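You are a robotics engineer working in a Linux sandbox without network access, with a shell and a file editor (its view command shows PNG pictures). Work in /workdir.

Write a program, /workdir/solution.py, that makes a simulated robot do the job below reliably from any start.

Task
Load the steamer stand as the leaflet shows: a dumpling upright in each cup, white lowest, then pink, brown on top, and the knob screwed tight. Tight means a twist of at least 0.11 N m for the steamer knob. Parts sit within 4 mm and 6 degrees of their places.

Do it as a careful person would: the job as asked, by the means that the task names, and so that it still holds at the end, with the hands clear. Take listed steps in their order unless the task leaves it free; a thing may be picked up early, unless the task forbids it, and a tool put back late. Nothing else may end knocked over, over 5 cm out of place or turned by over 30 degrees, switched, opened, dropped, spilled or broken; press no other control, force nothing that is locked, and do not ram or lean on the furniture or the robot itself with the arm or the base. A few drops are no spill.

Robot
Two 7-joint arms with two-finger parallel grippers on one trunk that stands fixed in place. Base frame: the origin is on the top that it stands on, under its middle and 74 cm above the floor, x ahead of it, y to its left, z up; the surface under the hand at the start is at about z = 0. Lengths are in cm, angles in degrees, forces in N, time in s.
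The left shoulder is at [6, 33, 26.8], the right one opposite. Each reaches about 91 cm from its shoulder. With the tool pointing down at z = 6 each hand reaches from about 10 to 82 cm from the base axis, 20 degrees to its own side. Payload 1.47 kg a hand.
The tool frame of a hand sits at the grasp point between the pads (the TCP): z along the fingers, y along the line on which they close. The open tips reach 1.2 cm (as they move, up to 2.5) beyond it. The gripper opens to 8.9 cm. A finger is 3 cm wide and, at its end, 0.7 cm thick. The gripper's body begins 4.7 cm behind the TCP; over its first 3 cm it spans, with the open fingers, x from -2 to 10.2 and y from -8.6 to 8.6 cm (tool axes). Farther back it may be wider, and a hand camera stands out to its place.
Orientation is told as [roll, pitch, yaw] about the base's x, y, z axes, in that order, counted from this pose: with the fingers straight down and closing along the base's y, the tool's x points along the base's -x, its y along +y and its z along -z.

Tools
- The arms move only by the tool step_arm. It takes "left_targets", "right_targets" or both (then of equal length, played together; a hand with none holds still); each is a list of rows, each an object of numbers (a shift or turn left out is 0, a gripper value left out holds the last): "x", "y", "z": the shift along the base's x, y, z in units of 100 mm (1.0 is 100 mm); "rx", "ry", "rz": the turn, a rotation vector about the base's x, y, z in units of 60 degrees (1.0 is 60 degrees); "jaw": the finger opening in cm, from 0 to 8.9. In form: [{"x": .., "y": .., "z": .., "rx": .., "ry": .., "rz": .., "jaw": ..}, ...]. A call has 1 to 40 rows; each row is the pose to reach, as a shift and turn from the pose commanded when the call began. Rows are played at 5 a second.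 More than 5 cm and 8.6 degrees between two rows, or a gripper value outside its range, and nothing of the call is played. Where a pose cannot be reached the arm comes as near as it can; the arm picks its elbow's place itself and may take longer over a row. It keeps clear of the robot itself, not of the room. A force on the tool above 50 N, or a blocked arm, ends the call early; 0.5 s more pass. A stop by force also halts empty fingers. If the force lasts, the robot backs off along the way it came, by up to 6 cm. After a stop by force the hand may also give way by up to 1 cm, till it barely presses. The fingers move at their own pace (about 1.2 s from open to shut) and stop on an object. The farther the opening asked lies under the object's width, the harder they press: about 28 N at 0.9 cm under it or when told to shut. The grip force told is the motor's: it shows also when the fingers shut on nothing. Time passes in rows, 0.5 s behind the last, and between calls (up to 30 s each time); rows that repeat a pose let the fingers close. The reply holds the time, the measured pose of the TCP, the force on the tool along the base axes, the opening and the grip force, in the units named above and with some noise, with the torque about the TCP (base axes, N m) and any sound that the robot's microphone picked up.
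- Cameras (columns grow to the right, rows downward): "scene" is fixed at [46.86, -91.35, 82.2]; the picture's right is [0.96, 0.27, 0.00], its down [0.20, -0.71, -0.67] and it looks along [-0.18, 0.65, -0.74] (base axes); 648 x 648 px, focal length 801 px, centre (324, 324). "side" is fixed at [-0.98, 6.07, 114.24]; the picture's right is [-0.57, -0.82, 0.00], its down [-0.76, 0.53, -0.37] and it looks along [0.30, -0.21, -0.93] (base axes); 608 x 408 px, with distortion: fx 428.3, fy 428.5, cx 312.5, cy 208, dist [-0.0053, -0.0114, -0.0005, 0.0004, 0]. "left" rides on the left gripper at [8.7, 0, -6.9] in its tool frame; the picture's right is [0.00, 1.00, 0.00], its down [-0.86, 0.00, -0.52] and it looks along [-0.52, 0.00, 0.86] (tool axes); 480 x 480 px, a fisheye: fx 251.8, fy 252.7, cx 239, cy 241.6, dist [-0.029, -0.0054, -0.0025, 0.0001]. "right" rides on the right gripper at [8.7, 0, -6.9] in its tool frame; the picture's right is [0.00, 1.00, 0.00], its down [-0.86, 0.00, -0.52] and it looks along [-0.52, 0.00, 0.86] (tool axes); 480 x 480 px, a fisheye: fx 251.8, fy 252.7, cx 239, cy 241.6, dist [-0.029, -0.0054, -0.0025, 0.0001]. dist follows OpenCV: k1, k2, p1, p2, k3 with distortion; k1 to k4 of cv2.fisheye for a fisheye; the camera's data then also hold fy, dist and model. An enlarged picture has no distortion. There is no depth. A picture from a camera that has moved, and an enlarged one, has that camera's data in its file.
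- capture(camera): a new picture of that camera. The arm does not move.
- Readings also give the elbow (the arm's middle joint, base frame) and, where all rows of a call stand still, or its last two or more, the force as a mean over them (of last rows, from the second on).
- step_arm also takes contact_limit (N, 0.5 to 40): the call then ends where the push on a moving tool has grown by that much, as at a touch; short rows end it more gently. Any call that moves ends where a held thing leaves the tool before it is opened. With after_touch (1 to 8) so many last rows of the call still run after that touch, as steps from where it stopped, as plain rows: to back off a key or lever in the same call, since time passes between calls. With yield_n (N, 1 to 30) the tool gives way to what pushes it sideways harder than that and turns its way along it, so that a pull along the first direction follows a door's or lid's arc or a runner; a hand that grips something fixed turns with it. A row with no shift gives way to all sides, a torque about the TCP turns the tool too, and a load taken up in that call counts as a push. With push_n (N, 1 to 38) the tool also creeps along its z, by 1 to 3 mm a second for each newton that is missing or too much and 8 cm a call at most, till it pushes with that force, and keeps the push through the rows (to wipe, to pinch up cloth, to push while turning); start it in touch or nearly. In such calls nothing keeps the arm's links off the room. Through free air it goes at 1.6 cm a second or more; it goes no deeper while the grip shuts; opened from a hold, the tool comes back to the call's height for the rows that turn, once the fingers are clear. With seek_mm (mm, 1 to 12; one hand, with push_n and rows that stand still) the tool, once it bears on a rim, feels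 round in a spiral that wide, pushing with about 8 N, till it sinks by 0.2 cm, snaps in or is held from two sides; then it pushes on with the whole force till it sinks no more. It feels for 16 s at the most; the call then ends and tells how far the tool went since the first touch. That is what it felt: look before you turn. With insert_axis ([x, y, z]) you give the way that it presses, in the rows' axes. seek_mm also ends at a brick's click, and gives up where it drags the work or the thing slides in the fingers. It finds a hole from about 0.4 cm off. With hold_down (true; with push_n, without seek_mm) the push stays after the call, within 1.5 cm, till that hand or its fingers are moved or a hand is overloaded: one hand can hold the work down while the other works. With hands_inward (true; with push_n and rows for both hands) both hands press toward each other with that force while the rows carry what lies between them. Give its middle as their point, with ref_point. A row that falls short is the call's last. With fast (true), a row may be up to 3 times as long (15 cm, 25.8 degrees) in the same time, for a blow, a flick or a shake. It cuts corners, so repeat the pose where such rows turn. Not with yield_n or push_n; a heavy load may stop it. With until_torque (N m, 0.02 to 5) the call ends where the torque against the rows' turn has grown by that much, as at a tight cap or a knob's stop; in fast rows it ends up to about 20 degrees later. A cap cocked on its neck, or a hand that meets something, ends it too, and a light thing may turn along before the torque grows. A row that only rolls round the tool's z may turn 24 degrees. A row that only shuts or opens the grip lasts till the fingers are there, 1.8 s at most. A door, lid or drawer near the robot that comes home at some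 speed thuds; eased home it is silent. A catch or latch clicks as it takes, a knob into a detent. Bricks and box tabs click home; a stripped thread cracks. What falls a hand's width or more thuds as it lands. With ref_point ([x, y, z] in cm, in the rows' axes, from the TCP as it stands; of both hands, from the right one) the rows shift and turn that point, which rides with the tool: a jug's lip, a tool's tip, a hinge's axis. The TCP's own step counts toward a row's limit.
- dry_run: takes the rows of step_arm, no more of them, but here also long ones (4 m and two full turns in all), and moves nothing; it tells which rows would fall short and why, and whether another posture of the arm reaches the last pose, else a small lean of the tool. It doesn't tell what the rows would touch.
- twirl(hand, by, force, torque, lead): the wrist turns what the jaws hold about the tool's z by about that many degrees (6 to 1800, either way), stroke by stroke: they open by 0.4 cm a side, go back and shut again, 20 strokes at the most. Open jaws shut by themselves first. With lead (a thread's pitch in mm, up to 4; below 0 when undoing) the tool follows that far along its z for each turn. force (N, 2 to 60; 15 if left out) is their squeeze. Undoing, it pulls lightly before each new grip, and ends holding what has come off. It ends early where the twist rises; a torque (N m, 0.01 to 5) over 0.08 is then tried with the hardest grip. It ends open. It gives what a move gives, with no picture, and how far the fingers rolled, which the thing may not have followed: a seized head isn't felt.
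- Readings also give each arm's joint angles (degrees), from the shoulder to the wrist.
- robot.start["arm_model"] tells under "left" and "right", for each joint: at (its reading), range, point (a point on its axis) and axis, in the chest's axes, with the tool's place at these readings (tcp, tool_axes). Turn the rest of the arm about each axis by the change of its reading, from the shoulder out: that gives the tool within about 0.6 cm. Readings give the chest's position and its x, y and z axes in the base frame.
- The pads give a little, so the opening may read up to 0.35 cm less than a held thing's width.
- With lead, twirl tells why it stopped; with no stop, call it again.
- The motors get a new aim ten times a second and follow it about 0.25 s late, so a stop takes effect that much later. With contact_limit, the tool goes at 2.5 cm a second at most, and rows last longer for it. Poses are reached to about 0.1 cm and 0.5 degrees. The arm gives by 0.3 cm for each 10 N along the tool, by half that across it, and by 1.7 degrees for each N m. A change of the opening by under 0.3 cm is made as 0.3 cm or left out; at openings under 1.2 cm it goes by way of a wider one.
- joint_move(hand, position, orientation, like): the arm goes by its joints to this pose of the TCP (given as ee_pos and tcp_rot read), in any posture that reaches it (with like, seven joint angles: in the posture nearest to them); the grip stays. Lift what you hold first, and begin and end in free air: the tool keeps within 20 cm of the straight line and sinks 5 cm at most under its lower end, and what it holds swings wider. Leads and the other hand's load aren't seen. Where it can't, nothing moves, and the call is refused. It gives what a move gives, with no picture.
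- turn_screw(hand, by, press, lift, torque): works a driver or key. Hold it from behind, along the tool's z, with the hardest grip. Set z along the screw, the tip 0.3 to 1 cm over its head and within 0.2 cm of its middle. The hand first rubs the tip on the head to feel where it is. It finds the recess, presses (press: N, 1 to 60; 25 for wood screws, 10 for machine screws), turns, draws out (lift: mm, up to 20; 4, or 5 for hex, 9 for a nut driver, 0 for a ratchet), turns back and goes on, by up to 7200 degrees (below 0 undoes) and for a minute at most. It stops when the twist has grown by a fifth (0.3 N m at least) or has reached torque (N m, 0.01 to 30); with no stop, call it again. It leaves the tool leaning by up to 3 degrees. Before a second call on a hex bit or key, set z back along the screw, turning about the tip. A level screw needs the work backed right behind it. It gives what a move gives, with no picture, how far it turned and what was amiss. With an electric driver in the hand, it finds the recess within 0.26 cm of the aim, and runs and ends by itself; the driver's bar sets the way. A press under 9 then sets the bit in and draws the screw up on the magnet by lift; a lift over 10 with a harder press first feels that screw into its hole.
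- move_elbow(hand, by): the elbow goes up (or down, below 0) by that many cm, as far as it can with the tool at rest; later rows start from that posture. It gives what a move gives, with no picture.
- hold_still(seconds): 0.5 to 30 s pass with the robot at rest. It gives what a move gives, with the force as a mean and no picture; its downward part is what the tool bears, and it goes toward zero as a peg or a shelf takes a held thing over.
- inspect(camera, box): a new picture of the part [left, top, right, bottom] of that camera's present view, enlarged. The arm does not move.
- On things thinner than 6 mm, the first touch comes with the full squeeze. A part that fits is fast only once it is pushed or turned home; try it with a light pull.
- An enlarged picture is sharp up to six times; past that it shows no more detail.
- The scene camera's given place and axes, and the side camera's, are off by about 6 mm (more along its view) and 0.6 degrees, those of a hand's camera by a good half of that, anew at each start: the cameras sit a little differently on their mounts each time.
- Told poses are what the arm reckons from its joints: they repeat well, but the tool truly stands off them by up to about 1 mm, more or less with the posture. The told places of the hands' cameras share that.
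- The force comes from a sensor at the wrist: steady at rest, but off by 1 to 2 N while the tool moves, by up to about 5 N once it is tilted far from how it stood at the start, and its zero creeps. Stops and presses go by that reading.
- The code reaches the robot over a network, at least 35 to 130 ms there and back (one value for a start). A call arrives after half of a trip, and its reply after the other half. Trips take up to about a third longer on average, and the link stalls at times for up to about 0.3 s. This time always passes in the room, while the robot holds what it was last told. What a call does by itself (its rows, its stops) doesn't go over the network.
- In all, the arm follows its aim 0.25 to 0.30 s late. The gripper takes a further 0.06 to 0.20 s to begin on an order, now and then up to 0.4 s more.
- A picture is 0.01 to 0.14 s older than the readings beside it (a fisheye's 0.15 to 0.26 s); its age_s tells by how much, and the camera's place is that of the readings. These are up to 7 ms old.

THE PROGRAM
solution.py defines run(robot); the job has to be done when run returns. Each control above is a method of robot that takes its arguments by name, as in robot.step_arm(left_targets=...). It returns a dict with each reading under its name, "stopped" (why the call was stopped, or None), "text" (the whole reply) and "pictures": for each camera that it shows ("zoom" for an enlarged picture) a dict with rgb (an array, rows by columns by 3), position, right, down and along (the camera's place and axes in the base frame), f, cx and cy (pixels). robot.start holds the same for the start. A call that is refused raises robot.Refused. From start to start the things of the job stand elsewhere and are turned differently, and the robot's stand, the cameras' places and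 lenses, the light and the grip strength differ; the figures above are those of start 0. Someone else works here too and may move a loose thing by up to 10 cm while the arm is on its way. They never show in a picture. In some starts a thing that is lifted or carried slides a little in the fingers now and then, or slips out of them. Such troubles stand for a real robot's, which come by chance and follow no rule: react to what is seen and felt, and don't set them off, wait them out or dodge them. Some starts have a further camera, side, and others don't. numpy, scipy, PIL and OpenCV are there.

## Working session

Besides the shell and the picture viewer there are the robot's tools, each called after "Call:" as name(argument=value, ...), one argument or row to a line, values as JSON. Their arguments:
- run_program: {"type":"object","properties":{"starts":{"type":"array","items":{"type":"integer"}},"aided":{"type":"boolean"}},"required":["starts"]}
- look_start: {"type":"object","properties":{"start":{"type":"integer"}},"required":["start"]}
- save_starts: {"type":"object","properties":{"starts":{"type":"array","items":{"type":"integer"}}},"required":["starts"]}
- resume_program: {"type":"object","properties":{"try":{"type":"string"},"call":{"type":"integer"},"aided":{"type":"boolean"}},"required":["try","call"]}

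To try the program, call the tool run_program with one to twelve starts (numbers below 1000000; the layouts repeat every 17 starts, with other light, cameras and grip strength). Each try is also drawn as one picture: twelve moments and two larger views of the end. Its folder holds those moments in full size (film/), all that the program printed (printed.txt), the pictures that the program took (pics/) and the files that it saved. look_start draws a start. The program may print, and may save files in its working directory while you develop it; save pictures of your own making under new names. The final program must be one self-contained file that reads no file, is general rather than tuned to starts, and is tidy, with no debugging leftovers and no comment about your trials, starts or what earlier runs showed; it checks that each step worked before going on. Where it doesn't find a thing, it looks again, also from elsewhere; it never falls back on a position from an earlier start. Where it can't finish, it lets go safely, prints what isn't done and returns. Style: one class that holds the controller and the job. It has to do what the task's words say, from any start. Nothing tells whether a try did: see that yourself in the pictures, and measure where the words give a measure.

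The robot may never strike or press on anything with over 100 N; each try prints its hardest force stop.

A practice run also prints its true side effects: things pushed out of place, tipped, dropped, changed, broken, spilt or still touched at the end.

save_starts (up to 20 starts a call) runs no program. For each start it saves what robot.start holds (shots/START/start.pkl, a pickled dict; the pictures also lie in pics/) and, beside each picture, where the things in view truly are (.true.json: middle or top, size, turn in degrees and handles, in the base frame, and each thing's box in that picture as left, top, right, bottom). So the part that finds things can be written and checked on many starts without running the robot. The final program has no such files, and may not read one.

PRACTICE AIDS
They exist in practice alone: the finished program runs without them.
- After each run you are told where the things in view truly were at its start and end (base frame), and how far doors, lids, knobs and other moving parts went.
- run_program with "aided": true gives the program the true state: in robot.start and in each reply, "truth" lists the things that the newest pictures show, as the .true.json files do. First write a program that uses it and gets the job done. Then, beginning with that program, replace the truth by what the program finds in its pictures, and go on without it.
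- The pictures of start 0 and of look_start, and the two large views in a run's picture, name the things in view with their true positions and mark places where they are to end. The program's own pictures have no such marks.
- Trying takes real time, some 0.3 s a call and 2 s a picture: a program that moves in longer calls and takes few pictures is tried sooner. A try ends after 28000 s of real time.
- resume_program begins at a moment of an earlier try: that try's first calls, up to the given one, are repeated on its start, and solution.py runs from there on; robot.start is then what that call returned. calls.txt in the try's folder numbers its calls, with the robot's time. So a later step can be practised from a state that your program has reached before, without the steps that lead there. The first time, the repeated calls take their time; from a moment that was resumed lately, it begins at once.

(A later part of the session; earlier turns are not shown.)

```bash
cd /workdir; cat src/10_head* src/20_vision* src/30_class*
```

```text
"""Load the steamer stand: three plates, four dumplings on each, then the knob.

Lengths are in cm and angles in degrees, in the robot's base frame. The right arm does the work
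and its hand camera does the looking; the left arm keeps out of the way.
"""
import cv2
import numpy as np
from scipy.optimize import least_squares
from scipy.spatial.transform import Rotation

UP = np.array([0.0, 0.0, 1.0])
TOOL_DOWN = np.diag([-1.0, 1.0, -1.0])

# The parts. Heights count from a part's foot; profiles are rows of (height, radius).
FOOT_RADIUS, FOOT_TOP, COLLAR_TOP, ROD_RADIUS, ROD_TOP = 6.2, 0.35, 1.2, 0.3, 16.2
PLATE_RADIUS, DECK, HUB_RADIUS, HUB_TOP = 7.8, 1.4, 0.9, 4.6
CUP_CIRCLE, CUP_RADIUS, CUP_FLOOR = 4.7, 2.7, 0.26
KNOB_SEAT = COLLAR_TOP + 3 * HUB_TOP
DUMPLING = np.array([(0.0, 1.13), (0.33, 1.56), (0.85, 1.74), (1.55, 1.73), (2.3, 1.32), (2.93, 0.58), (3.5, 0.08)])
KNOB = np.array([(0.0, 0.9), (0.55, 0.9), (0.97, 1.5), (2.2, 1.5), (2.6, 1.2)])
ROD_END = np.array([(0.0, 0.3), (1.03, 0.3), (1.2, 0.19)])
COLOURS = ("white", "pink", "brown")
PROFILES = {"knob": KNOB, "rod": ROD_END, **{colour: DUMPLING for colour in COLOURS}}
# Small things: the height of their middle, and the tilts that they lie at on a flat top when toppled.
MIDDLE, TOPPLED = 1.4, {"knob": (54, 90, 127, 180), **{colour: (137,) for colour in COLOURS}}
# The tilts from which things stand up by themselves.
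RIGHTING = {"knob": 20, "plate": 20, **{colour: 42 for colour in COLOURS}}
# Finger openings: to come round a thing, to hold it, to let it go, and the range that it holds them at.
JAWS = {"plate": (3.6, 0.0, 3.2, (1.3, 2.1)), "stand": (3.0, 0.0, 3.0, (0.2, 1.0)), "knob": (4.4, 0.0, 4.0, (2.3, 3.4)),
        **{colour: (4.6, 2.55, 3.8, (2.4, 3.6)) for colour in COLOURS}}
AZIMUTHS = np.arange(0, 360, 10.0)
# Grips, best first: the hand's lean, a height on the thing's axis, the tool's x and z there, and a cost.
DUMPLING_GRIPS = [(tilt, height, 0.85, 2.45, cost) for tilt, height, cost in (
    (20, 0.85, 0), (14, 0.85, 0), (27, 0.85, 0.5), (33, 0.85, 1), (14, 1.1, 4))]
GRIPS = {"plate": [(37, 4.05, -0.3, 1.0, 0)], "stand": [(25, ROD_TOP - 2.5, 0, 1.0, 0)],
         "knob": [(tilt, 1.0, 0, 2.45, tilt / 20) for tilt in (0, 12, 24, 33)], **{colour: DUMPLING_GRIPS for colour in COLOURS}}
# How far the hand can lean at the table: away from its camera, and toward it.
LEANS = (-62, -54, -44, -30, -15, 0, 15, 30, 37, 43)
# Where a toppled thing's middle is held, in the tool frame.
PINCH = np.array([0, 0, 1.95])
# How high over a cup's floor a dumpling is let go, and how far the opening fingers draw it toward the hand.
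DROPS, DRAW = (0.5, 0.8, 1.05), 0.15
# Aims round the rod's end, the likeliest first: along the line of sight, and across it.
PECKS = sorted(((0.11 * i, 0.11 * j) for i in range(-2, 3) for j in range(-2, 3) if i * i + j * j <= 5),
               key=lambda aim: np.hypot(aim[0], 1.3 * aim[1]))
# The knob is run down in strokes, then tightened to a twist (N m) under a push (N) that keeps the stand still.
STROKE, TWIST, PUSH = 90.0, 0.22, 13.0

# Colours are logarithmic (brightness, red - green, yellow - blue) and count from the table's.
OPPONENT = np.array([[1, 1, 1], [4, -4, 0], [2, 2, -4]], np.float32).T / 3
TONES = {"white": (0.13, -0.06, -0.1), "pink": (-0.33, 0.72, -0.06), "brown": (-0.8, 0.28, 0.14),
         "knob": (-0.8, -0.06, -0.2)}
# On a plate they count from its steel.
TINTS = {"steel": (0, 0, 0), "white": (0, 0.02, 0.058), "pink": (-0.5, 0.82, 0.12), "brown": (-0.9, 0.37, 0.34),
         "knob": (-1.1, 0, 0)}
TONE_SPREAD = np.array([0.3, 0.07, 0.05])

# The surroundings.
TRAY_HALF, TRAY_CORNER, TRAY_RIM, TRAY_FLOOR = np.array([14.0, 10.5]), 2.0, (1.0, 1.4), 0.4
LEAFLET_WIDTH, LEAFLET_RISE = 43.0, np.array([15.0, 0.0, 26.0])
COUNTER_TOP, COUNTER_SLAB, COUNTER_GAP = 16.7, 3.1, 2.0
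MAST = [((-12, -3.5, 0), (8.5, 3.5, 12)), ((-60, -3, 0), (2.5, 3, 130))]
# The solid parts of an arm's base, as upright cylinders (ahead of its axis, radius, bottom, top).
PEDESTAL = np.array([(0, 6.4, -9, 3.3), (1.8, 6.4, 3.3, 8.9), (1.1, 6.0, 8.9, 20), (-7, 3.5, -9, 8)])
MAP_PITCH = 0.2
PARKED = np.array([-35.0, -30, 0, 120, 0, 90, 0])

# Arm links as rows of balls, with all joints at zero, from the shoulder:
# (link, first centre, last centre, first radius, last radius, count).
LINKS = [
    (0, (0, 0, -24), (0, 0, -13), 5.9, 5.8, 5),
    (0, (0, 0, -30), (0, 0, -30), 7.4, 7.4, 1),
    (0, (-7, 0, -22), (-7, 0, -22), 3.5, 3.5, 1),
    (1, (0, 0, -10), (0, 0, 0), 4.8, 5.2, 4),
    (2, (0, 7.5, 0), (0, 7, 13), 5.0, 4.8, 4),
    (2, (0, 2, 13.5), (0, 0, 18), 5.0, 4.9, 2),
    (3, (0, 0, 21), (5.25, 0, 29.3), 4.9, 5.2, 3),
    (4, (5.25, -7, 29.3), (-2.5, -6, 39), 4.6, 4.6, 4),
    (4, (-2.5, -1, 41), (-2.5, 0, 46), 4.8, 4.6, 2),
    (5, (-2.5, 0, 49), (-2.5, -6, 56), 4.5, 3.6, 3),
    (5, (-2.5, -6.5, 59.5), (-2.5, -5.5, 63.55), 3.4, 4.2, 2),
    (6, (-2.5, 0, 63.55), (-10.1, 0, 62), 4.6, 4.8, 3),
    (6, (-10.1, 0, 65), (-10.1, 0, 71), 4.2, 4.0, 3),
]
# Hand body, side box, camera and its bracket as rows of balls in the tool frame.
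HAND_BODY = [
    ((0.3, -3, -6.9), (0.3, 3, -6.9), 2.5, 2.5, 4),
    ((-1.5, -4, -5.3), (-1.5, 4, -5.3), 0.6, 0.6, 7),
    ((0.3, -2.3, -10), (0.3, 2.3, -10), 3.1, 3.1, 3),
    ((0, -1.4, -13.5), (0, 1.4, -13.5), 3.8, 3.8, 2),
    ((0, -4.3, -16.5), (0, -4.3, -16.5), 1.4, 1.4, 1),
    ((-4.9, -2, -8.8), (-4.9, 2, -8.8), 0.9, 0.9, 5),
    ((-4.7, -1.6, -11.1), (-4.7, 1.6, -11.1), 1.3, 1.3, 3),
    ((4.2, 0, -11.9), (7.4, 0, -9.7), 0.9, 0.9, 4),
    ((9.2, 0, -8.2), (9.2, 0, -8.2), 2.2, 2.2, 1),
]


def unit(v):
    v = np.asarray(v, float)
    return v / np.maximum(np.linalg.norm(v, axis=-1, keepdims=True), 1e-12)


def turn(axis, degrees):
    """Rotation matrices about base axis 0, 1 or 2."""
    a = np.radians(np.asarray(degrees, float))
    i, j = (axis + 1) % 3, (axis + 2) % 3
    m = np.zeros(a.shape + (3, 3))
    m[..., axis, axis] = 1
    m[..., i, i] = m[..., j, j] = np.cos(a)
    m[..., j, i] = np.sin(a)
    m[..., i, j] = -np.sin(a)
    return m


def spun(vector):
    """Rotation matrix of a rotation vector."""
    return Rotation.from_rotvec(vector, degrees=True).as_matrix()


def heading(v):
    return np.degrees(np.arctan2(v[1], v[0]))


def tilt_of(rot):
    return np.degrees(np.arccos(np.clip(rot[..., 2, 2], -1, 1)))


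def apart(a, b):
    """Distance of two points as seen from above."""
    return np.hypot(a[0] - b[0], a[1] - b[1])


def middle(thing):
    return thing["place"] + MIDDLE * thing["rot"][:, 2]


def toppled(thing):
    return bool(thing["kind"] in TOPPLED and tilt_of(thing["rot"]) > 20)


def underside(kind, rot):
    """Height of a thing's lowest point, counted from its foot."""
    if kind not in PROFILES:
        return 0.0
    heights, radii = PROFILES[kind].T
    return (heights * rot[2, 2] - radii * np.hypot(*rot[:2, 2])).min()


def resting(kind, spot, rot):
    """The foot of a thing with these axes that rests on a spot, its middle above it."""
    return spot - MIDDLE * rot[:, 2] * [1, 1, 0] - underside(kind, rot) * UP


def spot_under(thing):
    return np.r_[middle(thing)[:2], thing["place"][2] + underside(thing["kind"], thing["rot"])]


def pivots(pivot, *turns):
    """Rows of shift and turn for turns (axis, degrees) about a point, which counts from a thing's foot."""
    return [np.r_[np.cross(pivot, axis * np.radians(size)), axis * size] for axis, size in turns]


def leaning(azimuth, tilt):
    """Tool pointing down, its camera toward azimuth, the hand leaning that way by tilt."""
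    return turn(2, np.asarray(azimuth) - 180) @ turn(1, -np.asarray(tilt)) @ TOOL_DOWN


def wrap(angle, period=360.0):
    return (angle + period / 2) % period - period / 2


def ring(radius, angles, z=0.0):
    a = np.radians(np.asarray(angles, float))
    return np.stack([radius * np.cos(a), radius * np.sin(a), z + 0 * a], -1)


def balls(first, last, r_first, r_last, count):
    return np.linspace([*first, r_first], [*last, r_last], count)


def outside(side, above):
    """Distance from a prism, given the distances beyond its side and beyond its ends."""
    return np.hypot(np.maximum(side, 0), np.maximum(above, 0)) + np.minimum(np.maximum(side, above), 0)


def crowding(gap, plenty):
    """Cost of a gap: none when it is plenty, forbidding when there is none."""
    return 2 * np.clip(1 - gap / plenty, 0, 1) ** 2 + 99 * (gap < 0)


def fingertip(opening):
    """How far the fingertips reach beyond the TCP at this opening."""
    return -3.0 + np.sqrt(5.5 ** 2 - (opening / 2 - 0.9) ** 2)


def hand_balls(opening):
    """Balls (x, y, z, radius) that cover the hand, in the tool frame."""
    tip, rows = fingertip(opening), [balls(*row) for row in HAND_BODY]
    for s in (-1, 1):
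        pad, back = s * (opening / 2 + 0.35), s * (opening / 2 + 0.75)
        rows += [balls((-1.25, pad, tip - 0.35), (1.25, pad, tip - 0.35), 0.38, 0.38, 5),
                 balls((-1.25, pad, tip - 1.2), (-1.25, pad, tip - 3.5), 0.4, 0.4, 3),
                 balls((1.25, pad, tip - 1.2), (1.25, pad, tip - 3.5), 0.4, 0.4, 3),
                 balls((0, back, tip - 1.5), (0, back, tip - 3.5), 0.8, 0.8, 3),
                 balls((0, back + s * 0.3, tip - 4.8), (0, back + s * 3.2, tip - 7.5), 1.4, 1.2, 3)]
    return np.vstack(rows)


def grid(xs, ys, pitch, z=0.0):
    x, y = np.meshgrid(np.arange(*xs, pitch), np.arange(*ys, pitch), indexing="ij")
    return np.dstack([x, y, z + 0 * x])


def circles(*rows):
    """Points and tangents of level circles (x, y, z, radius, count)."""
    points = [ring(r, np.arange(n) * 360 / n, z) + [x, y, 0] for x, y, z, r, n in rows]
    return np.vstack(points), np.vstack([ring(1, np.arange(n) * 360 / n + 90) for *_, n in rows])


def lines(*rows):
    """Points and tangents of straight lines (start, run, count)."""
    points = [np.linspace(start, np.add(start, run), n) for start, run, n in rows]
    return np.vstack(points), np.vstack([np.tile(unit(run), (n, 1)) for _, run, n in rows])


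MAP = grid((-6, 74), (-90, 42), MAP_PITCH)
CUPS = ring(CUP_CIRCLE, [0, 90, 180, 270], CUP_FLOOR)
HOLES = np.vstack([ring(r, np.arange(4) * 90 + a, DECK) for r, a in ((5.0, 45), (6.4, 37.5), (6.4, 52.5))])
BRIDGES = np.vstack([ring(r, np.add.outer([45, 135, 225, 315], np.arange(-8, 9, 2)).ravel(), DECK) for r in (4, 5.7, 7.2)])
PATCH = np.vstack([ring(r, np.arange(0, 360, 20), MIDDLE) for r in (0.4, 0.8, 1.2)])
EDGES = {
    "plate": circles((0, 0, DECK, PLATE_RADIUS - 0.07, 72), *[(x, y, DECK, CUP_RADIUS, 24) for x, y, _ in CUPS],
                     *[(*hole, 0.19, 6) for hole in HOLES], (0, 0, HUB_TOP, 0.87, 12), (0, 0, HUB_TOP, 0.34, 8)),
    "stand": circles((0, 0, FOOT_TOP, FOOT_RADIUS, 90)),
    "leaflet": lines(((0, 0, 0), (0, LEAFLET_WIDTH, 0), 24), ((0, 0, 0), LEAFLET_RISE, 16),
                     ((0, LEAFLET_WIDTH, 0), LEAFLET_RISE, 16)),
    "counter": lines(((0, 0, COUNTER_TOP), (50, 0, 0), 20), ((0, 0, COUNTER_TOP - COUNTER_SLAB), (50, 0, 0), 10),
                     ((0, COUNTER_GAP, 0), (50, 0, 0), 10), ((0, 0, COUNTER_TOP), (0, -25, 0), 16)),
}
# Lines on a small thing that tell which way up it is, as points, tangents and the normals of their surface.
PLEATS = [np.vstack([ring(r, np.arange(0, 360, 15), z) for r, z in rows]) for rows in (
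    [(np.interp(h, *DUMPLING.T), h) for h in (2.3, 2.55, 2.8, 3.05, 3.3)], [(-0.74, 0.67)] * 5, [(0.67, 0.74)] * 5)]
MARKS = {"knob": (*circles((0, 0, 2.6, 1.2, 40), (0, 0, 0, 0.9, 24), (0, 0, 0, 0.33, 16)), np.repeat([UP, -UP], 40, 0)),
         **{colour: PLEATS for colour in COLOURS}}


def outline(kind, foot, rot, eye, count=48):
    """Points and tangents of the edges that a thing shows to an eye."""
    if kind in EDGES:
        points, tangents = EDGES[kind]
        return foot + points @ rot.T, tangents @ rot.T
    # A round thing is as wide, on each side, as its widest ring; this is worked out in its own axes.
    heights, radii = PROFILES[kind].T
    eye = np.linalg.solve(rot, eye - foot)
    sight = unit(heights.mean() * UP - eye)
    sideways = unit(np.cross(sight, [0.6, 0.8, 0.03]))
    tangents = ring(1, np.linspace(0, 360, 73))[:, :2] @ [sideways, np.cross(sight, sideways)]
    for _ in range(2):
        normals = unit(np.cross(tangents, sight))
        k = (np.outer(normals[:, 2], heights) + np.outer(np.hypot(*normals[:, :2].T), radii)).argmax(1)
        points = heights[k, None] * UP + radii[k, None] * unit(normals * [1, 1, 0])
        sight = points - eye
    length = np.r_[0, np.cumsum(np.linalg.norm(np.cross(np.diff(points, axis=0), unit(sight[1:])), axis=1))]
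    points = np.stack([np.interp(np.linspace(0, length[-1], count + 1), length, column) for column in points.T], 1) @ rot.T
    return foot + (points[1:] + points[:-1]) / 2, unit(np.diff(points, axis=0))


def body_balls(kind, foot, rot):
    """Balls (x, y, z, radius) that roughly fill a thing."""
    if kind == "plate":
        local = np.vstack([np.c_[ring(r, np.arange(n) * 360 / n, 0.8), np.full(n, 0.95)]
                           for r, n in ((6.9, 26), (5.2, 20), (3.5, 13), (1.8, 7))] + [balls((0, 0, 2.3), (0, 0, 3.9), 0.95, 0.95, 3)])
    elif kind == "stand":
        local = balls((0, 0, 2), (0, 0, ROD_TOP), 0.4, 0.4, 20)
    else:
        local = np.array([[0, 0, MIDDLE, 1.9]])
    return np.c_[local[:, :3] @ rot.T + foot, local[:, 3]]


def project(view, points):
    """Pixels of base-frame points in a view."""
    x, y, z = np.moveaxis((points - view["place"]) @ view["axes"].T, -1, 0)
    if view["fisheye"] is None:
        scale = 1 / np.maximum(z, 1e-3)
    else:
        off = np.hypot(x, y) + 1e-9
        angle = np.arctan2(off, z)
        scale = angle * np.polyval([*view["fisheye"][::-1], 1], np.minimum(angle, 1.4) ** 2) / off
    return np.stack([x * scale, y * scale], -1) * view["focal"] + view["centre"]


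def in_picture(view, points):
    pixels, size = project(view, points), np.array(view["rgb"].shape[1::-1])
    inside = ((pixels > 3) & (pixels < size - 4)).all(-1) & ((points - view["place"]) @ view["axes"][2] > 1)
    if view["fisheye"] is None:
        return inside
    return inside & (np.linalg.norm(pixels - size / 2, axis=-1) < 0.53 * size[0])


def sample(image, pixels):
    """Image values at an array of pixels."""
    flat = pixels.reshape(-1, pixels.shape[-2], 2).astype(np.float32)
    values = cv2.remap(image, flat, None, cv2.INTER_LINEAR, borderMode=cv2.BORDER_REPLICATE)
    return values.reshape(pixels.shape[:-1] + image.shape[2:])


def tones(rgb):
    return np.log(rgb.astype(np.float32) + 15) @ OPPONENT


def edge_field(tone):
    """Colour gradients as doubled-angle vectors: their energy, and their direction freed of contrast."""
    tone = cv2.GaussianBlur(tone, (0, 0), 1.0)
    gx, gy = cv2.Sobel(tone, -1, 1, 0, scale=0.125), cv2.Sobel(tone, -1, 0, 1, scale=0.125)
    energy = (gx ** 2 + gy ** 2).sum(2)
    field = np.dstack([(gx ** 2 - gy ** 2).sum(2), 2 * (gx * gy).sum(2)])
    grain = max(6 * float(np.quantile(energy, 0.3)), 2e-5)
    return dict(energy=field / grain, direction=field / (energy + grain)[..., None])


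def edge_normals(view, points, tangents):
    pixels = project(view, points)
    along = unit(project(view, points + 0.02 * tangents) - pixels)
    return pixels, along[..., ::-1] * [1, -1]


def across(field, pixels, normals):
    """How much of a doubled-angle field, at pixels, lies along the normals."""
    values = sample(field, pixels)
    return values[..., 0] * (normals[..., 0] ** 2 - normals[..., 1] ** 2) + values[..., 1] * 2 * normals.prod(-1)


def agreement(view, points, tangents):
    """From -1 to 1: whether the picture has an edge along each tangent."""
    return across(view["direction"], *edge_normals(view, points, tangents))


def near_agreement(view, points, tangents):
    """The same, where an edge may lie a little to one side."""
    aside = 0.06 * unit(np.cross(tangents, points - view["place"]))
    return agreement(view, points + np.array([-aside, 0 * aside, aside]), tangents).max(0)


def marked(view, kind, foot, rot):
    """How well a view shows the marks, faint as they are, that a small thing has in this pose."""
    points, tangents, normals = (rows @ rot.T for rows in MARKS[kind])
    facing = (normals * unit(view["place"] - foot - points)).sum(1) > 0.25
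    scale = np.linalg.norm(np.diff(project(view, foot + MIDDLE * rot[:, 2] + np.outer([0, 1], view["axes"][0])), axis=0))
    light = cv2.GaussianBlur(tones(view["rgb"])[..., 0], (0, 0), 0.03 * scale)
    gx, gy = cv2.Sobel(light, -1, 1, 0), cv2.Sobel(light, -1, 0, 1)
    field = cv2.GaussianBlur(np.dstack([gx * gx - gy * gy, 2 * gx * gy, gx * gx + gy * gy]), (0, 0), 0.06 * scale)
    found = across(field[..., :2] / (field[..., 2:] + 1e-12), *edge_normals(view, foot + points, tangents))
    return (found * facing).sum() / max(facing.sum(), 0.35 * len(facing))


def nearest_edges(view, points, tangents, reach):
    """For each point, the picture's likeliest edge within reach: its pixel, normal per cm and weight."""
    pixels, normals = edge_normals(view, points, tangents)
    scale = np.linalg.norm(project(view, points + 0.02 * view["axes"][0]) - pixels, axis=1) / 0.02
    span = np.clip(reach * np.median(scale), 2.5, 40)
    steps = np.arange(-np.ceil(span * 2), np.ceil(span * 2) + 1) / 2
    probes = pixels[:, None] + steps[:, None] * normals[:, None]
    strength = np.sqrt(np.maximum(across(view["energy"], probes, normals[:, None]), 0))
    before, peak, after = strength[:, :-2], strength[:, 1:-1], strength[:, 2:]
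    clean = np.maximum(across(view["direction"], probes, normals[:, None]), 0)[:, 1:-1]
    merit = (peak > before) * (peak >= after) * clean * peak / (peak + 4) * np.exp(-(steps[1:-1] / span) ** 2)
    best = np.arange(len(points)), merit.argmax(1)
    bend = np.maximum(2 * peak[best] - before[best] - after[best], 1e-6)
    offset = steps[1:-1][best[1]] + np.clip((after[best] - before[best]) / bend, -1, 1) / 4
    return pixels + offset[:, None] * normals, normals / scale[:, None], np.sqrt(merit[best])


def match(field, points, tangents):
    """For each cell of a map's direction field, the mean agreement with a level outline centred there."""
    half = int(abs(points[:, :2]).max() / MAP_PITCH) + 2
    kernel = np.zeros((2 * half + 1, 2 * half + 1, 2), np.float32)
    cells = np.rint(points[:, :2] / MAP_PITCH).astype(int) + half
    x, y = tangents[:, :2].T
    np.add.at(kernel, tuple(cells.T), np.c_[x * x - y * y, -2 * x * y] / len(points))
    return sum(cv2.filter2D(field[..., k], -1, kernel[..., k], borderType=cv2.BORDER_CONSTANT) for k in (0, 1))


def peaks(score, apart, least):
    """Cells of a map that score highest within apart cm, best first."""
    size = 2 * int(apart / MAP_PITCH) + 1
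    cells = np.argwhere((cv2.dilate(score, np.ones((size, size))) == score) & (score > least))
    return sorted(map(tuple, cells), key=lambda cell: -score[cell])


def tone_at(view, points):
    """The usual colour at some points, glare left out."""
    rgb = sample(view["rgb"], project(view, points))
    return np.median(tones(rgb[rgb.max(1) <= max(244, rgb.max(1).min())]), 0)


def likeness(tone, palette):
    """The kind that a colour is nearest to, and how far off it is."""
    off = {kind: np.linalg.norm((tone - usual) / TONE_SPREAD) for kind, usual in palette.items()}
    return min(off, key=off.get), min(off.values())


class Setback(Exception):
    """A step did not work out; the job looks again and tries anew."""


class Steamer:
    """Controller of both arms, and the job.

    A thing is a dict of its kind, the place of its foot and its axes (rot). Those on the stand
    have a tier, and the one in the fingers has its foot and axes in the tool frame (in_hand).
    """

    def __init__(self, robot):
        self.robot, self.state, self.hand = robot, dict(robot.start), "right"
        self.rng = np.random.default_rng(0)
        self.arm = {hand: self.read_arm_model(hand) for hand in ("left", "right")}
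        self.mount = np.zeros(6)
        self.wide = self.as_view(robot.start["pictures"][self.hand])
        self.things, self.plates, self.filled, self.tight = [], [], 0, False
        self.stand = self.held = self.tray = self.leaflet = self.border = None
        # Until the room is mapped, the hand keeps high and away from the far wall.
        self.blocks = MAST + [((73, -300, 0), (200, 300, 200)), ((48, -300, 44), (200, -63, 200)),
                              ((60, -300, 0), (200, 300, 27))]
        self.clutter = 17.0
```

```bash
cd /workdir; cat src/40_kin* src/50_plan* src/60_move*
```

```text
    # ------------------------------------------------------------------ kinematics

    def read_arm_model(self, hand):
        """Joint places and axes with all joints at zero, and the links' balls."""
        model = self.robot.start["arm_model"][hand]
        chest = np.array(self.robot.start["chest position"])
        points = np.array(model["point"] + [model["tcp"]]) + chest
        axes, tool = unit(model["axis"]), np.array(model["tool_axes"]).T
        for j in range(6, -1, -1):
            back = Rotation.from_rotvec(-axes[j] * model["at"][j], degrees=True).as_matrix()
            points[j + 1:] = (points[j + 1:] - points[j]) @ back.T + points[j]
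            axes[j + 1:] = axes[j + 1:] @ back.T
            tool = back @ tool
        about = np.abs(axes).argmax(1)
        origins = np.vstack([points[0], points[:7]])
        rows = [(link, balls(*row) + [*(points[0] - origins[link]), 0]) for link, *row in LINKS]
        limits = np.array(model["range"], float)
        limits[5, 0] = 0
        return dict(points=points, about=about, sign=np.sign(axes[range(7), about]), tool=np.round(tool),
                    limits=limits, balls=np.vstack([b for _, b in rows]),
                    link=np.concatenate([[link] * len(b) for link, b in rows]))

    def frames(self, hand, q):
        """Axes and origins of the base, the seven links and the tool for postures q."""
        arm, q = self.arm[hand], np.atleast_2d(q)
        axes, origin = np.empty((len(q), 9, 3, 3)), np.empty((len(q), 9, 3))
        axes[:, 0], origin[:, :2] = np.eye(3), arm["points"][0]
        for j in range(7):
            axes[:, j + 1] = axes[:, j] @ turn(arm["about"][j], arm["sign"][j] * q[:, j])
            origin[:, j + 2] = origin[:, j + 1] + axes[:, j + 1] @ (arm["points"][j + 1] - arm["points"][j])
        axes[:, 8] = axes[:, 7] @ arm["tool"]
        return axes, origin

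    def tool_at(self, hand, q):
        axes, origin = self.frames(hand, q)
        return origin[:, 8], axes[:, 8]

    def jacobian(self, hand, axes, origin):
        arm = self.arm[hand]
        spin = np.stack([axes[:, j, :, arm["about"][j]] * arm["sign"][j] for j in range(7)], 1)
        shift = np.cross(spin, origin[:, 8:] - origin[:, 1:8]) / 30
        return np.concatenate([shift, spin], 2).transpose(0, 2, 1)

    def postures(self, hand, places, rots, step=8.0):
        """Closed-form postures for tool poses, sampled over the last joint: (pose index, joints)."""
        arm = self.arm[hand]
        pts, last = arm["points"], np.arange(-168, 168.1, step)
        upper, fore = pts[3] - pts[0], pts[4] - pts[3]
        places, rots = np.reshape(places, (-1, 3)), np.reshape(rots, (-1, 3, 3))
        index, q7 = np.repeat(np.arange(len(places)), len(last)), np.tile(last, len(places))
        r6 = rots[index] @ arm["tool"].T @ turn(2, -q7)
        wrist = places[index] - pts[0] - r6 @ (pts[7] - pts[4])
        bend = ((wrist ** 2).sum(1) - upper @ upper - fore @ fore) / (2 * np.sqrt((upper @ upper) * (fore @ fore)))
        q4 = np.degrees(np.arccos(np.clip(bend, -1, 1)) + np.arctan2(upper[0], upper[2]) - np.arctan2(fore[0], fore[2]))
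        elbow = turn(1, q4)
        w, w3, f3 = unit(wrist), unit(upper + elbow @ fore), elbow[:, :, 2]
        along, n3 = (w3 * f3).sum(1), unit(np.cross(w3, f3))
        # The forearm lies on a cone about the line to the wrist, square to the sixth axis.
        lean = (r6[:, :, 1] * w).sum(1)
        u = unit(r6[:, :, 1] - w * lean[:, None])
        cos = -along * lean / np.sqrt(np.maximum((1 - along ** 2) * (1 - lean ** 2), 1e-12))
        sin = np.sqrt(np.maximum(1 - cos ** 2, 0))
        valid, found = (abs(bend) < 1) & (abs(cos) < 1), []
        for side in (-1, 1):
            n = np.cross(w, u * cos[:, None] + side * np.cross(w, u) * sin[:, None])
            r3 = np.stack([w, n, np.cross(w, n)], 2) @ np.stack([w3, n3, np.cross(w3, n3)], 1)
            rest = (r3 @ elbow).transpose(0, 2, 1) @ r6
            q1, q3, q5, q6 = np.degrees(np.arctan2(
                [r3[:, 1, 2], r3[:, 2, 1], -rest[:, 0, 1], -rest[:, 2, 0]],
                [r3[:, 0, 2], -r3[:, 2, 0], rest[:, 1, 1], rest[:, 2, 2]]))
            q2 = np.degrees(np.arccos(np.clip(r3[:, 2, 2], -1, 1)))
            found += [np.c_[q1, q2, q3, q4, q5, q6, q7], np.c_[wrap(q1 + 180), -q2, wrap(q3 + 180), q4, q5, q6, q7]]
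        q = np.vstack(found) * arm["sign"]
        keep = np.tile(valid, 4) & (self.joint_room(hand, q) > 0)
        return np.tile(index, 4)[keep], q[keep]

    def joint_room(self, hand, q):
        """Degrees left before a joint comes near its stop."""
        limits = self.arm[hand]["limits"]
        return np.minimum(q - limits[:, 0], limits[:, 1] - q).min(-1) - 5

    def follow(self, hand, q, shift, steps):
        """Postures that the arm passes through when the tool is shifted along a line."""
        q = np.array(np.atleast_2d(q), float)
        start, rot = self.tool_at(hand, q)
        trail, off = [q], np.zeros(len(q))
        for k in range(1, steps + 1):
            for _ in range(3):
                axes, origin = self.frames(hand, q)
                miss = np.c_[(start + np.asarray(shift) * k / steps - origin[:, 8]) / 30,
                             np.cross(axes[:, 8], rot, axis=1).sum(2) / 2]
                jac = self.jacobian(hand, axes, origin)
                gain = np.linalg.solve(jac @ jac.transpose(0, 2, 1) + 1e-4 * np.eye(6), miss[..., None])
                q = q + np.degrees(jac.transpose(0, 2, 1) @ gain)[..., 0]
            off = np.maximum(off, np.linalg.norm(miss, axis=1) * 30)
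            trail.append(q)
        return np.stack(trail, 1), off < 0.1

    def awkwardness(self, hand, q):
        """Cost of postures: a low elbow, joints near their stops, nearness to a singularity."""
        axes, origin = self.frames(hand, q)
        jac = self.jacobian(hand, axes, origin)
        agility = np.sqrt(np.maximum(np.linalg.eigvalsh(jac @ jac.transpose(0, 2, 1))[:, 0], 0))
        return (np.maximum(45 - origin[:, 4, 2], 0) / 12 + np.maximum(15 - self.joint_room(hand, q), 0) / 15
                + np.maximum(0.22 - agility, 0) * 15 + (abs(q[:, 2]) + abs(q[:, 4])) / 200)


    # ------------------------------------------------------------------ keeping clear

    def posts(self, skip):
        """What stands on the table, as upright cylinders (x, y, radius, top)."""
        rows = [(0.0, 0.0, 5.5, 8.0)]
        for thing in self.things:
            if any(thing is other for other in (*skip, self.held)):
                continue
            x, y, z = thing["place"]
            if thing["kind"] == "plate":
                rows += [(x, y, PLATE_RADIUS, z + DECK), (x, y, HUB_RADIUS, z + HUB_TOP)]
            elif thing["kind"] == "stand":
                rows += [(x, y, FOOT_RADIUS, 0.6), (x, y, ROD_RADIUS, ROD_TOP)]
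            elif toppled(thing):
                rows.append((*middle(thing)[:2], 2.0, middle(thing)[2] + 1.9))
            else:
                height, radius = PROFILES[thing["kind"]].max(0)
                rows.append((x, y, radius, z + height))
        return np.array(rows)

    def gap_to_room(self, p):
        """Distance of points from the furniture, the leaflet and the robot's mast."""
        gap = np.full(p.shape[:-1], 99.0)
        for low, high in self.blocks:
            out = np.maximum(np.asarray(low) - p, p - np.asarray(high))
            gap = np.minimum(gap, np.linalg.norm(np.maximum(out, 0), axis=-1) + np.minimum(out.max(-1), 0))
        if self.leaflet is None:
            return gap
        corner, axes = self.leaflet
        x, y, z = np.moveaxis((p - corner) @ axes, -1, 0)
        face = np.maximum((z * LEAFLET_RISE[0] - x * LEAFLET_RISE[2]) / np.linalg.norm(LEAFLET_RISE), z - LEAFLET_RISE[2])
        return np.minimum(gap, outside(np.maximum(-y, y - LEAFLET_WIDTH), face) - 0.5)

    def gap_to_pedestal(self, p):
        """Distance of points from the base of the working arm."""
        x, y, z = np.moveaxis(p[..., None, :] - self.arm[self.hand]["points"][0] * [1, 1, 0], -1, 0)
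        ahead, radius, bottom, top = PEDESTAL.T
        return outside(np.hypot(x - ahead, y) - radius, np.maximum(bottom - z, z - top)).min(-1)

    def gap_to_all(self, p, skip=()):
        return np.minimum(np.minimum(self.gap_to_things(p, skip), self.gap_to_room(p)), self.gap_to_pedestal(p))

    def elbow_room(self, spots, skip=()):
        """How far spots on the table lie from everything, as seen from above."""
        return np.minimum(self.gap_to_all(spots + 0.5 * UP, skip), self.gap_to_pedestal(spots + 5 * UP))

    def gap_to_things(self, p, skip=()):
        """Distance of points from the loose things and the tray's rim."""
        gap = np.full(p.shape[:-1], 99.0)
        low = p[..., 2] < ROD_TOP + 9
        x, y, z = p[low].T
        posts = self.posts(skip)
        side = np.hypot(x[:, None] - posts[:, 0], y[:, None] - posts[:, 1]) - posts[:, 2]
        above = z[:, None] - posts[:, 3]
        if self.tray is not None:
            side = np.c_[side, abs(self.outside_tray(p[low]) + TRAY_RIM[0] / 2) - TRAY_RIM[0] / 2]
            above = np.c_[above, z - TRAY_RIM[1]]
        gap[low] = outside(side, above).min(1)
        return gap

    def in_cup(self, thing):
        """Whether a small thing reaches down into a plate."""
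        return bool(thing["kind"] in PROFILES and self.gap_to_things(spot_under(thing)[None] + 0.3 * UP, [thing])[0] < -0.5)

    def outside_tray(self, p):
        centre, axes = self.tray
        out = abs((p - centre) @ axes)[..., :2] - TRAY_HALF + TRAY_CORNER
        return np.linalg.norm(np.maximum(out, 0), axis=-1) + np.minimum(out.max(-1), 0) - TRAY_CORNER

    def arm_balls(self, hand, q, tool):
        """Centres (postures, balls, 3), radii and links of the arm with the tool's balls."""
        axes, origin = self.frames(hand, q)
        link = np.r_[self.arm[hand]["link"], np.full(len(tool), 8)]
        local = np.vstack([self.arm[hand]["balls"], tool])
        return np.einsum("nbij,bj->nbi", axes[:, link], local[:, :3]) + origin[:, link], local[:, 3], link

    def arm_gap(self, hand, q, tool):
        """Spare room of the arm's links from the room, and of links and tool from the robot itself."""
        p, r, link = self.arm_balls(hand, q, tool)

        def between(a, ra, b, rb):
            square = (a ** 2).sum(2)[:, :, None] + (b ** 2).sum(2)[:, None] - 2 * a @ b.transpose(0, 2, 1)
            return (np.sqrt(np.maximum(square, 0)) - ra[:, None] - rb).min((1, 2))

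        limbs = (link >= 2) & (link < 8)
        near = np.minimum(np.minimum(self.gap_to_room(p[:, limbs]), self.gap_to_things(p[:, limbs])), p[:, limbs, 2] - 4)
        gaps = [(near - r[limbs]).min(1) - 1.5]
        for a, b in (((0, 1, 2), (5, 6, 7)), ((0,), (3, 4)), ((1, 2, 3, 4), (8,))):
            a, b = np.isin(link, a), np.isin(link, b)
            gaps.append(between(p[:, a], r[a], p[:, b], r[b]) - 0.5)
        wrist, camera = link == 5, (link == 8) & (np.r_[np.zeros(len(r) - len(tool)), tool[:, 0]] > 7)
        gaps.append(between(p[:, wrist], r[wrist], p[:, camera], r[camera]) - 0.5)
        other = "left" if hand == "right" else "right"
        po, ro, _ = self.arm_balls(other, self.joints(other), hand_balls(8.9))
        big, mine = ro > 1.1, (link >= 2) & (r > 0.85)
        gaps.append(between(p[:, mine], r[mine], po[:, big], ro[big]) - 3.0)
        return np.min(gaps, 0)

    # ------------------------------------------------------------------ planning

    def stations(self, foot, offset, rots, rise, opening, kind, skip=(), slack=0.15):
        """Ways to bring the hand down from rise (a vector) until its point offset lies at foot, best first.

        Each way holds its cost, the tool's axes (one of rots) and the postures at its two ends.
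        """
        hand, places = self.hand, foot - rots @ offset
        tool = hand_balls(opening)
        p = tool[:, :3] @ rots.transpose(0, 2, 1) + places[:, None]
        aloft = (p[..., 2] - 1.3 * tool[:, 3]).min(1) > self.on_ground(foot)[2]
        p = p[:, None] + np.array([0, 0.15, 0.35, 0.65, 1])[:, None, None] * rise
        snug = (self.gap_to_all(p, skip) - tool[:, 3]).min((1, 2))
        usable = np.flatnonzero(aloft & (snug > slack))
        index, q = self.postures(hand, places[usable], rots[usable])
        if not len(q):
            return []
        index = usable[index]
        tool = np.vstack([tool, body_balls(kind, offset, rots[0].T)])
        cost = self.awkwardness(hand, q) + crowding(self.arm_gap(hand, q, tool[tool[:, 3] > 0.85]), 2.5)
        best = [k for i in usable for k in np.flatnonzero(index == i)[np.argsort(cost[index == i])[:4]] if cost[k] < 9]
        if not best:
            return []
        trail, tracks = self.follow(hand, q[best], rise, 5)
        flat = trail.reshape(-1, 7)
        cost = (self.awkwardness(hand, flat) + crowding(self.arm_gap(hand, flat, tool), 2.5)
                + 99 * (self.joint_room(hand, flat) < 0)).reshape(len(best), -1).max(1)
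        cost += 2 * crowding(snug[index[best]] - slack, 1.4) + 99 * ~tracks + abs(np.diff(trail, axis=1)).max((1, 2)) / 40
        return [dict(cost=cost[k], rot=rots[index[best[k]]], low=trail[k, 0], q=trail[k, -1], offset=offset, rise=rise)
                for k in np.argsort(cost) if cost[k] < 12]

    def travel_gap(self, hand, q, lean=180):
        """Spare room of arm, hand and load on their way over the table; the load may lean so far."""
        tool = hand_balls(self.opening(hand))
        tool = np.vstack([tool[tool[:, 3] > 0.75], [[0, s * (self.opening(hand) / 2 + 0.3), 1.2, 1.7] for s in (-1, 1)]])
        place, rot = self.tool_at(hand, q)
        gap = 99.0
        if self.held is not None and hand == self.hand:
            load = body_balls(self.held["kind"], *self.held["in_hand"])
            tool = np.vstack([tool, load[:26]])
            gap = lean - tilt_of(rot @ self.held["in_hand"][1])
        p = tool[:, :3] @ rot.transpose(0, 2, 1) + place[:, None]
        near = np.minimum(self.gap_to_all(p), p[..., 2] - self.clutter)
        return np.minimum(np.minimum((near - tool[:, 3]).min(1) - 2.0, self.arm_gap(hand, q, tool) - 1.0), gap)

    def route(self, hand, start, goal, barred, lean):
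        """A chain of postures from start to goal whose joint-wise legs are clear, or None.

        A tree of legs grows from each end until the two meet. Close to an end, the way may be as
        tight as it is there.
        """
        ends = np.array([start, goal])
        slack, (spots, rots) = np.minimum(self.travel_gap(hand, ends) - 0.1, 0), self.tool_at(hand, ends)
        if self.held is not None:
            lean += tilt_of(rots @ self.held["in_hand"][1]).max()

        def advance(a, b):
            """The part of the leg from a to b that is clear, from 0 to 1."""
            if any(abs(np.array([a, b]) - legs).max() < 3 for leg in barred for legs in (leg, leg[::-1])):
                return 0.0
            q = np.linspace(a, b, int(abs(b - a).max() / 2.0) + 3)
            for k in range(0, len(q), 24):
                away = np.linalg.norm(self.tool_at(hand, q[k:k + 24])[0][:, None] - spots, axis=2)
                tight = self.travel_gap(hand, q[k:k + 24], lean) < (slack * np.clip(1.5 - away / 8, 0, 1)).min(1)
                if tight.any():
                    return max(k + tight.argmax() - 2, 0) / (len(q) - 1)
            return 1.0

        def nearest(tree, q):
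            return min(tree, key=lambda chain: np.linalg.norm((chain[-1] - q) * [2, 2, 1.5, 1.5, 1, 1, 0.5]))

        trees, limits = [[[start]], [[goal]]], self.arm[hand]["limits"]
        for attempt in range(300):
            side = attempt % 2
            chain = trees[side][-1]
            if attempt:
                if attempt <= 8:
                    aim = self.follow(hand, chain[-1], 5 * UP, 2)[0][0, -1]
                else:
                    aim = self.rng.normal(ends[side] + self.rng.random() * (ends[1 - side] - ends[side]), self.rng.uniform(15, 60))
                    chain = nearest(trees[side], aim)
                aim = np.clip(aim, limits[:, 0] + 6, limits[:, 1] - 6)
                part = advance(chain[-1], aim)
                if part == 0:
                    continue
                chain = chain + [chain[-1] + part * (aim - chain[-1])]
                trees[side].append(chain)
            other = nearest(trees[1 - side], chain[-1]) if attempt > 8 else trees[1 - side][-1]
            if advance(chain[-1], other[-1]) == 1:
                rest = (chain + other[::-1])[::1 - 2 * side]
                short = [rest.pop(0)]
                while rest:
                    k = next((k for k in range(len(rest) - 1, 0, -1) if advance(short[-1], rest[k]) == 1), 0)
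                    short, rest = short + [rest[k]], rest[k + 1:]
                return short
        return None

    # ------------------------------------------------------------------ moving

    def call(self, name, **arguments):
        reply = getattr(self.robot, name)(**arguments)
        self.state.update(reply)
        return reply

    def joints(self, hand):
        return np.array(self.state[hand + "_joint angles"])

    def opening(self, hand):
        return self.state[hand + "_opening"]

    def pose(self, hand):
        rot = Rotation.from_euler("xyz", self.state[hand + "_tcp_rot"], degrees=True).as_matrix()
        return np.array(self.state[hand + "_ee_pos"]), rot @ TOOL_DOWN

    def travel(self, hand, goal):
        """Go to a posture by the joints, round whatever is in the way; False if there is no way."""
        barred = []
        while len(barred) < 4:
            chain = self.route(hand, self.joints(hand), goal, barred, 50)
            if chain is None and self.held is not None:
                chain = self.route(hand, self.joints(hand), goal, barred, 180)
            if chain is None:
                break
            try:
                for leg in zip(chain, chain[1:]):
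                    self.swing(hand, *leg)
                return True
            except self.robot.Refused:
                barred.append(np.array(leg))
        return False

    def travel_to_any(self, hand, q):
        """Go to the easiest of several postures."""
        if len(q):
            cost = (self.awkwardness(hand, q) + crowding(self.travel_gap(hand, q), 2.0)
                    + np.linalg.norm(q - self.joints(hand), axis=1) / 250)
            for k in np.argsort(cost)[:12:4]:
                if cost[k] < 6 and self.travel(hand, q[k]):
                    return
        raise Setback("the %s arm cannot get there" % hand)

    def swing(self, hand, start, goal):
        """One joint-wise leg, halved until the tool keeps near the straight line."""
        if abs(goal - start).max() < 0.5:
            return
        places, rots = self.tool_at(hand, np.linspace(start, goal, 13))
        if (np.linalg.norm(places - np.linspace(places[0], places[-1], 13), axis=1).max() > 14
                or places[:, 2].min() < places[[0, -1], 2].min() - 3):
            self.swing(hand, start, (start + goal) / 2)
            self.swing(hand, (start + goal) / 2, goal)
            return
        angles = Rotation.from_matrix(rots[-1] @ TOOL_DOWN).as_euler("xyz", degrees=True)
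        reply = self.call("joint_move", hand=hand, position=places[-1].tolist(), orientation=angles.tolist(),
                          like=goal.tolist())
        if reply["stopped"]:
            raise Setback("the %s arm was stopped: %s" % (hand, reply["stopped"]))

    def rows(self, shift, spin=(0, 0, 0), pace=2.0, twist=5.0, rest=0):
        """Rows along a straight line, pace cm and twist degrees apart; spin is a rotation vector."""
        count = int(max(1, np.ceil(np.linalg.norm(shift) / pace), np.ceil(np.linalg.norm(spin) / twist)))
        count = min(count, 40 - rest)
        whole = np.r_[np.asarray(shift) / 10, np.asarray(spin) / 60]
        return [dict(zip(("x", "y", "z", "rx", "ry", "rz"), (whole * min(k / count, 1)).tolist()))
                for k in range(1, count + rest + 1)]

    def step(self, rows, **options):
        """Play rows with the working hand; True if the call ended early."""
        return bool(self.call("step_arm", **{self.hand + "_targets": rows}, **options)["stopped"])

    def glide(self, place, rot=None, pace=2.0, twist=5.0, rest=0, **options):
        """Move the working hand along a straight line to a pose; True if a touch that was asked for ended it."""
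        here, facing = self.pose(self.hand)
        spin = np.zeros(3) if rot is None else Rotation.from_matrix(rot @ facing.T).as_rotvec(degrees=True)
        stopped = self.step(self.rows(place - here, spin, pace, twist, rest), **options)
        if stopped and not options:
            raise Setback("the hand was stopped: " + self.state["stopped"])
        if not stopped and np.linalg.norm(self.pose(self.hand)[0] - place) > 0.6:
            raise Setback("the hand fell short of its aim")
        return stopped

    def shift(self, by, **options):
        return self.glide(self.pose(self.hand)[0] + by, **options)

    def set_jaw(self, opening):
        """Drive the fingers to an opening and wait until they are at rest."""
        for _ in range(8):
            before = self.opening(self.hand)
            if not self.step([{"jaw": float(opening)}]) and abs(self.opening(self.hand) - before) < 0.07:
                break

    def settle(self):
        self.call("hold_still", seconds=0.5)
```

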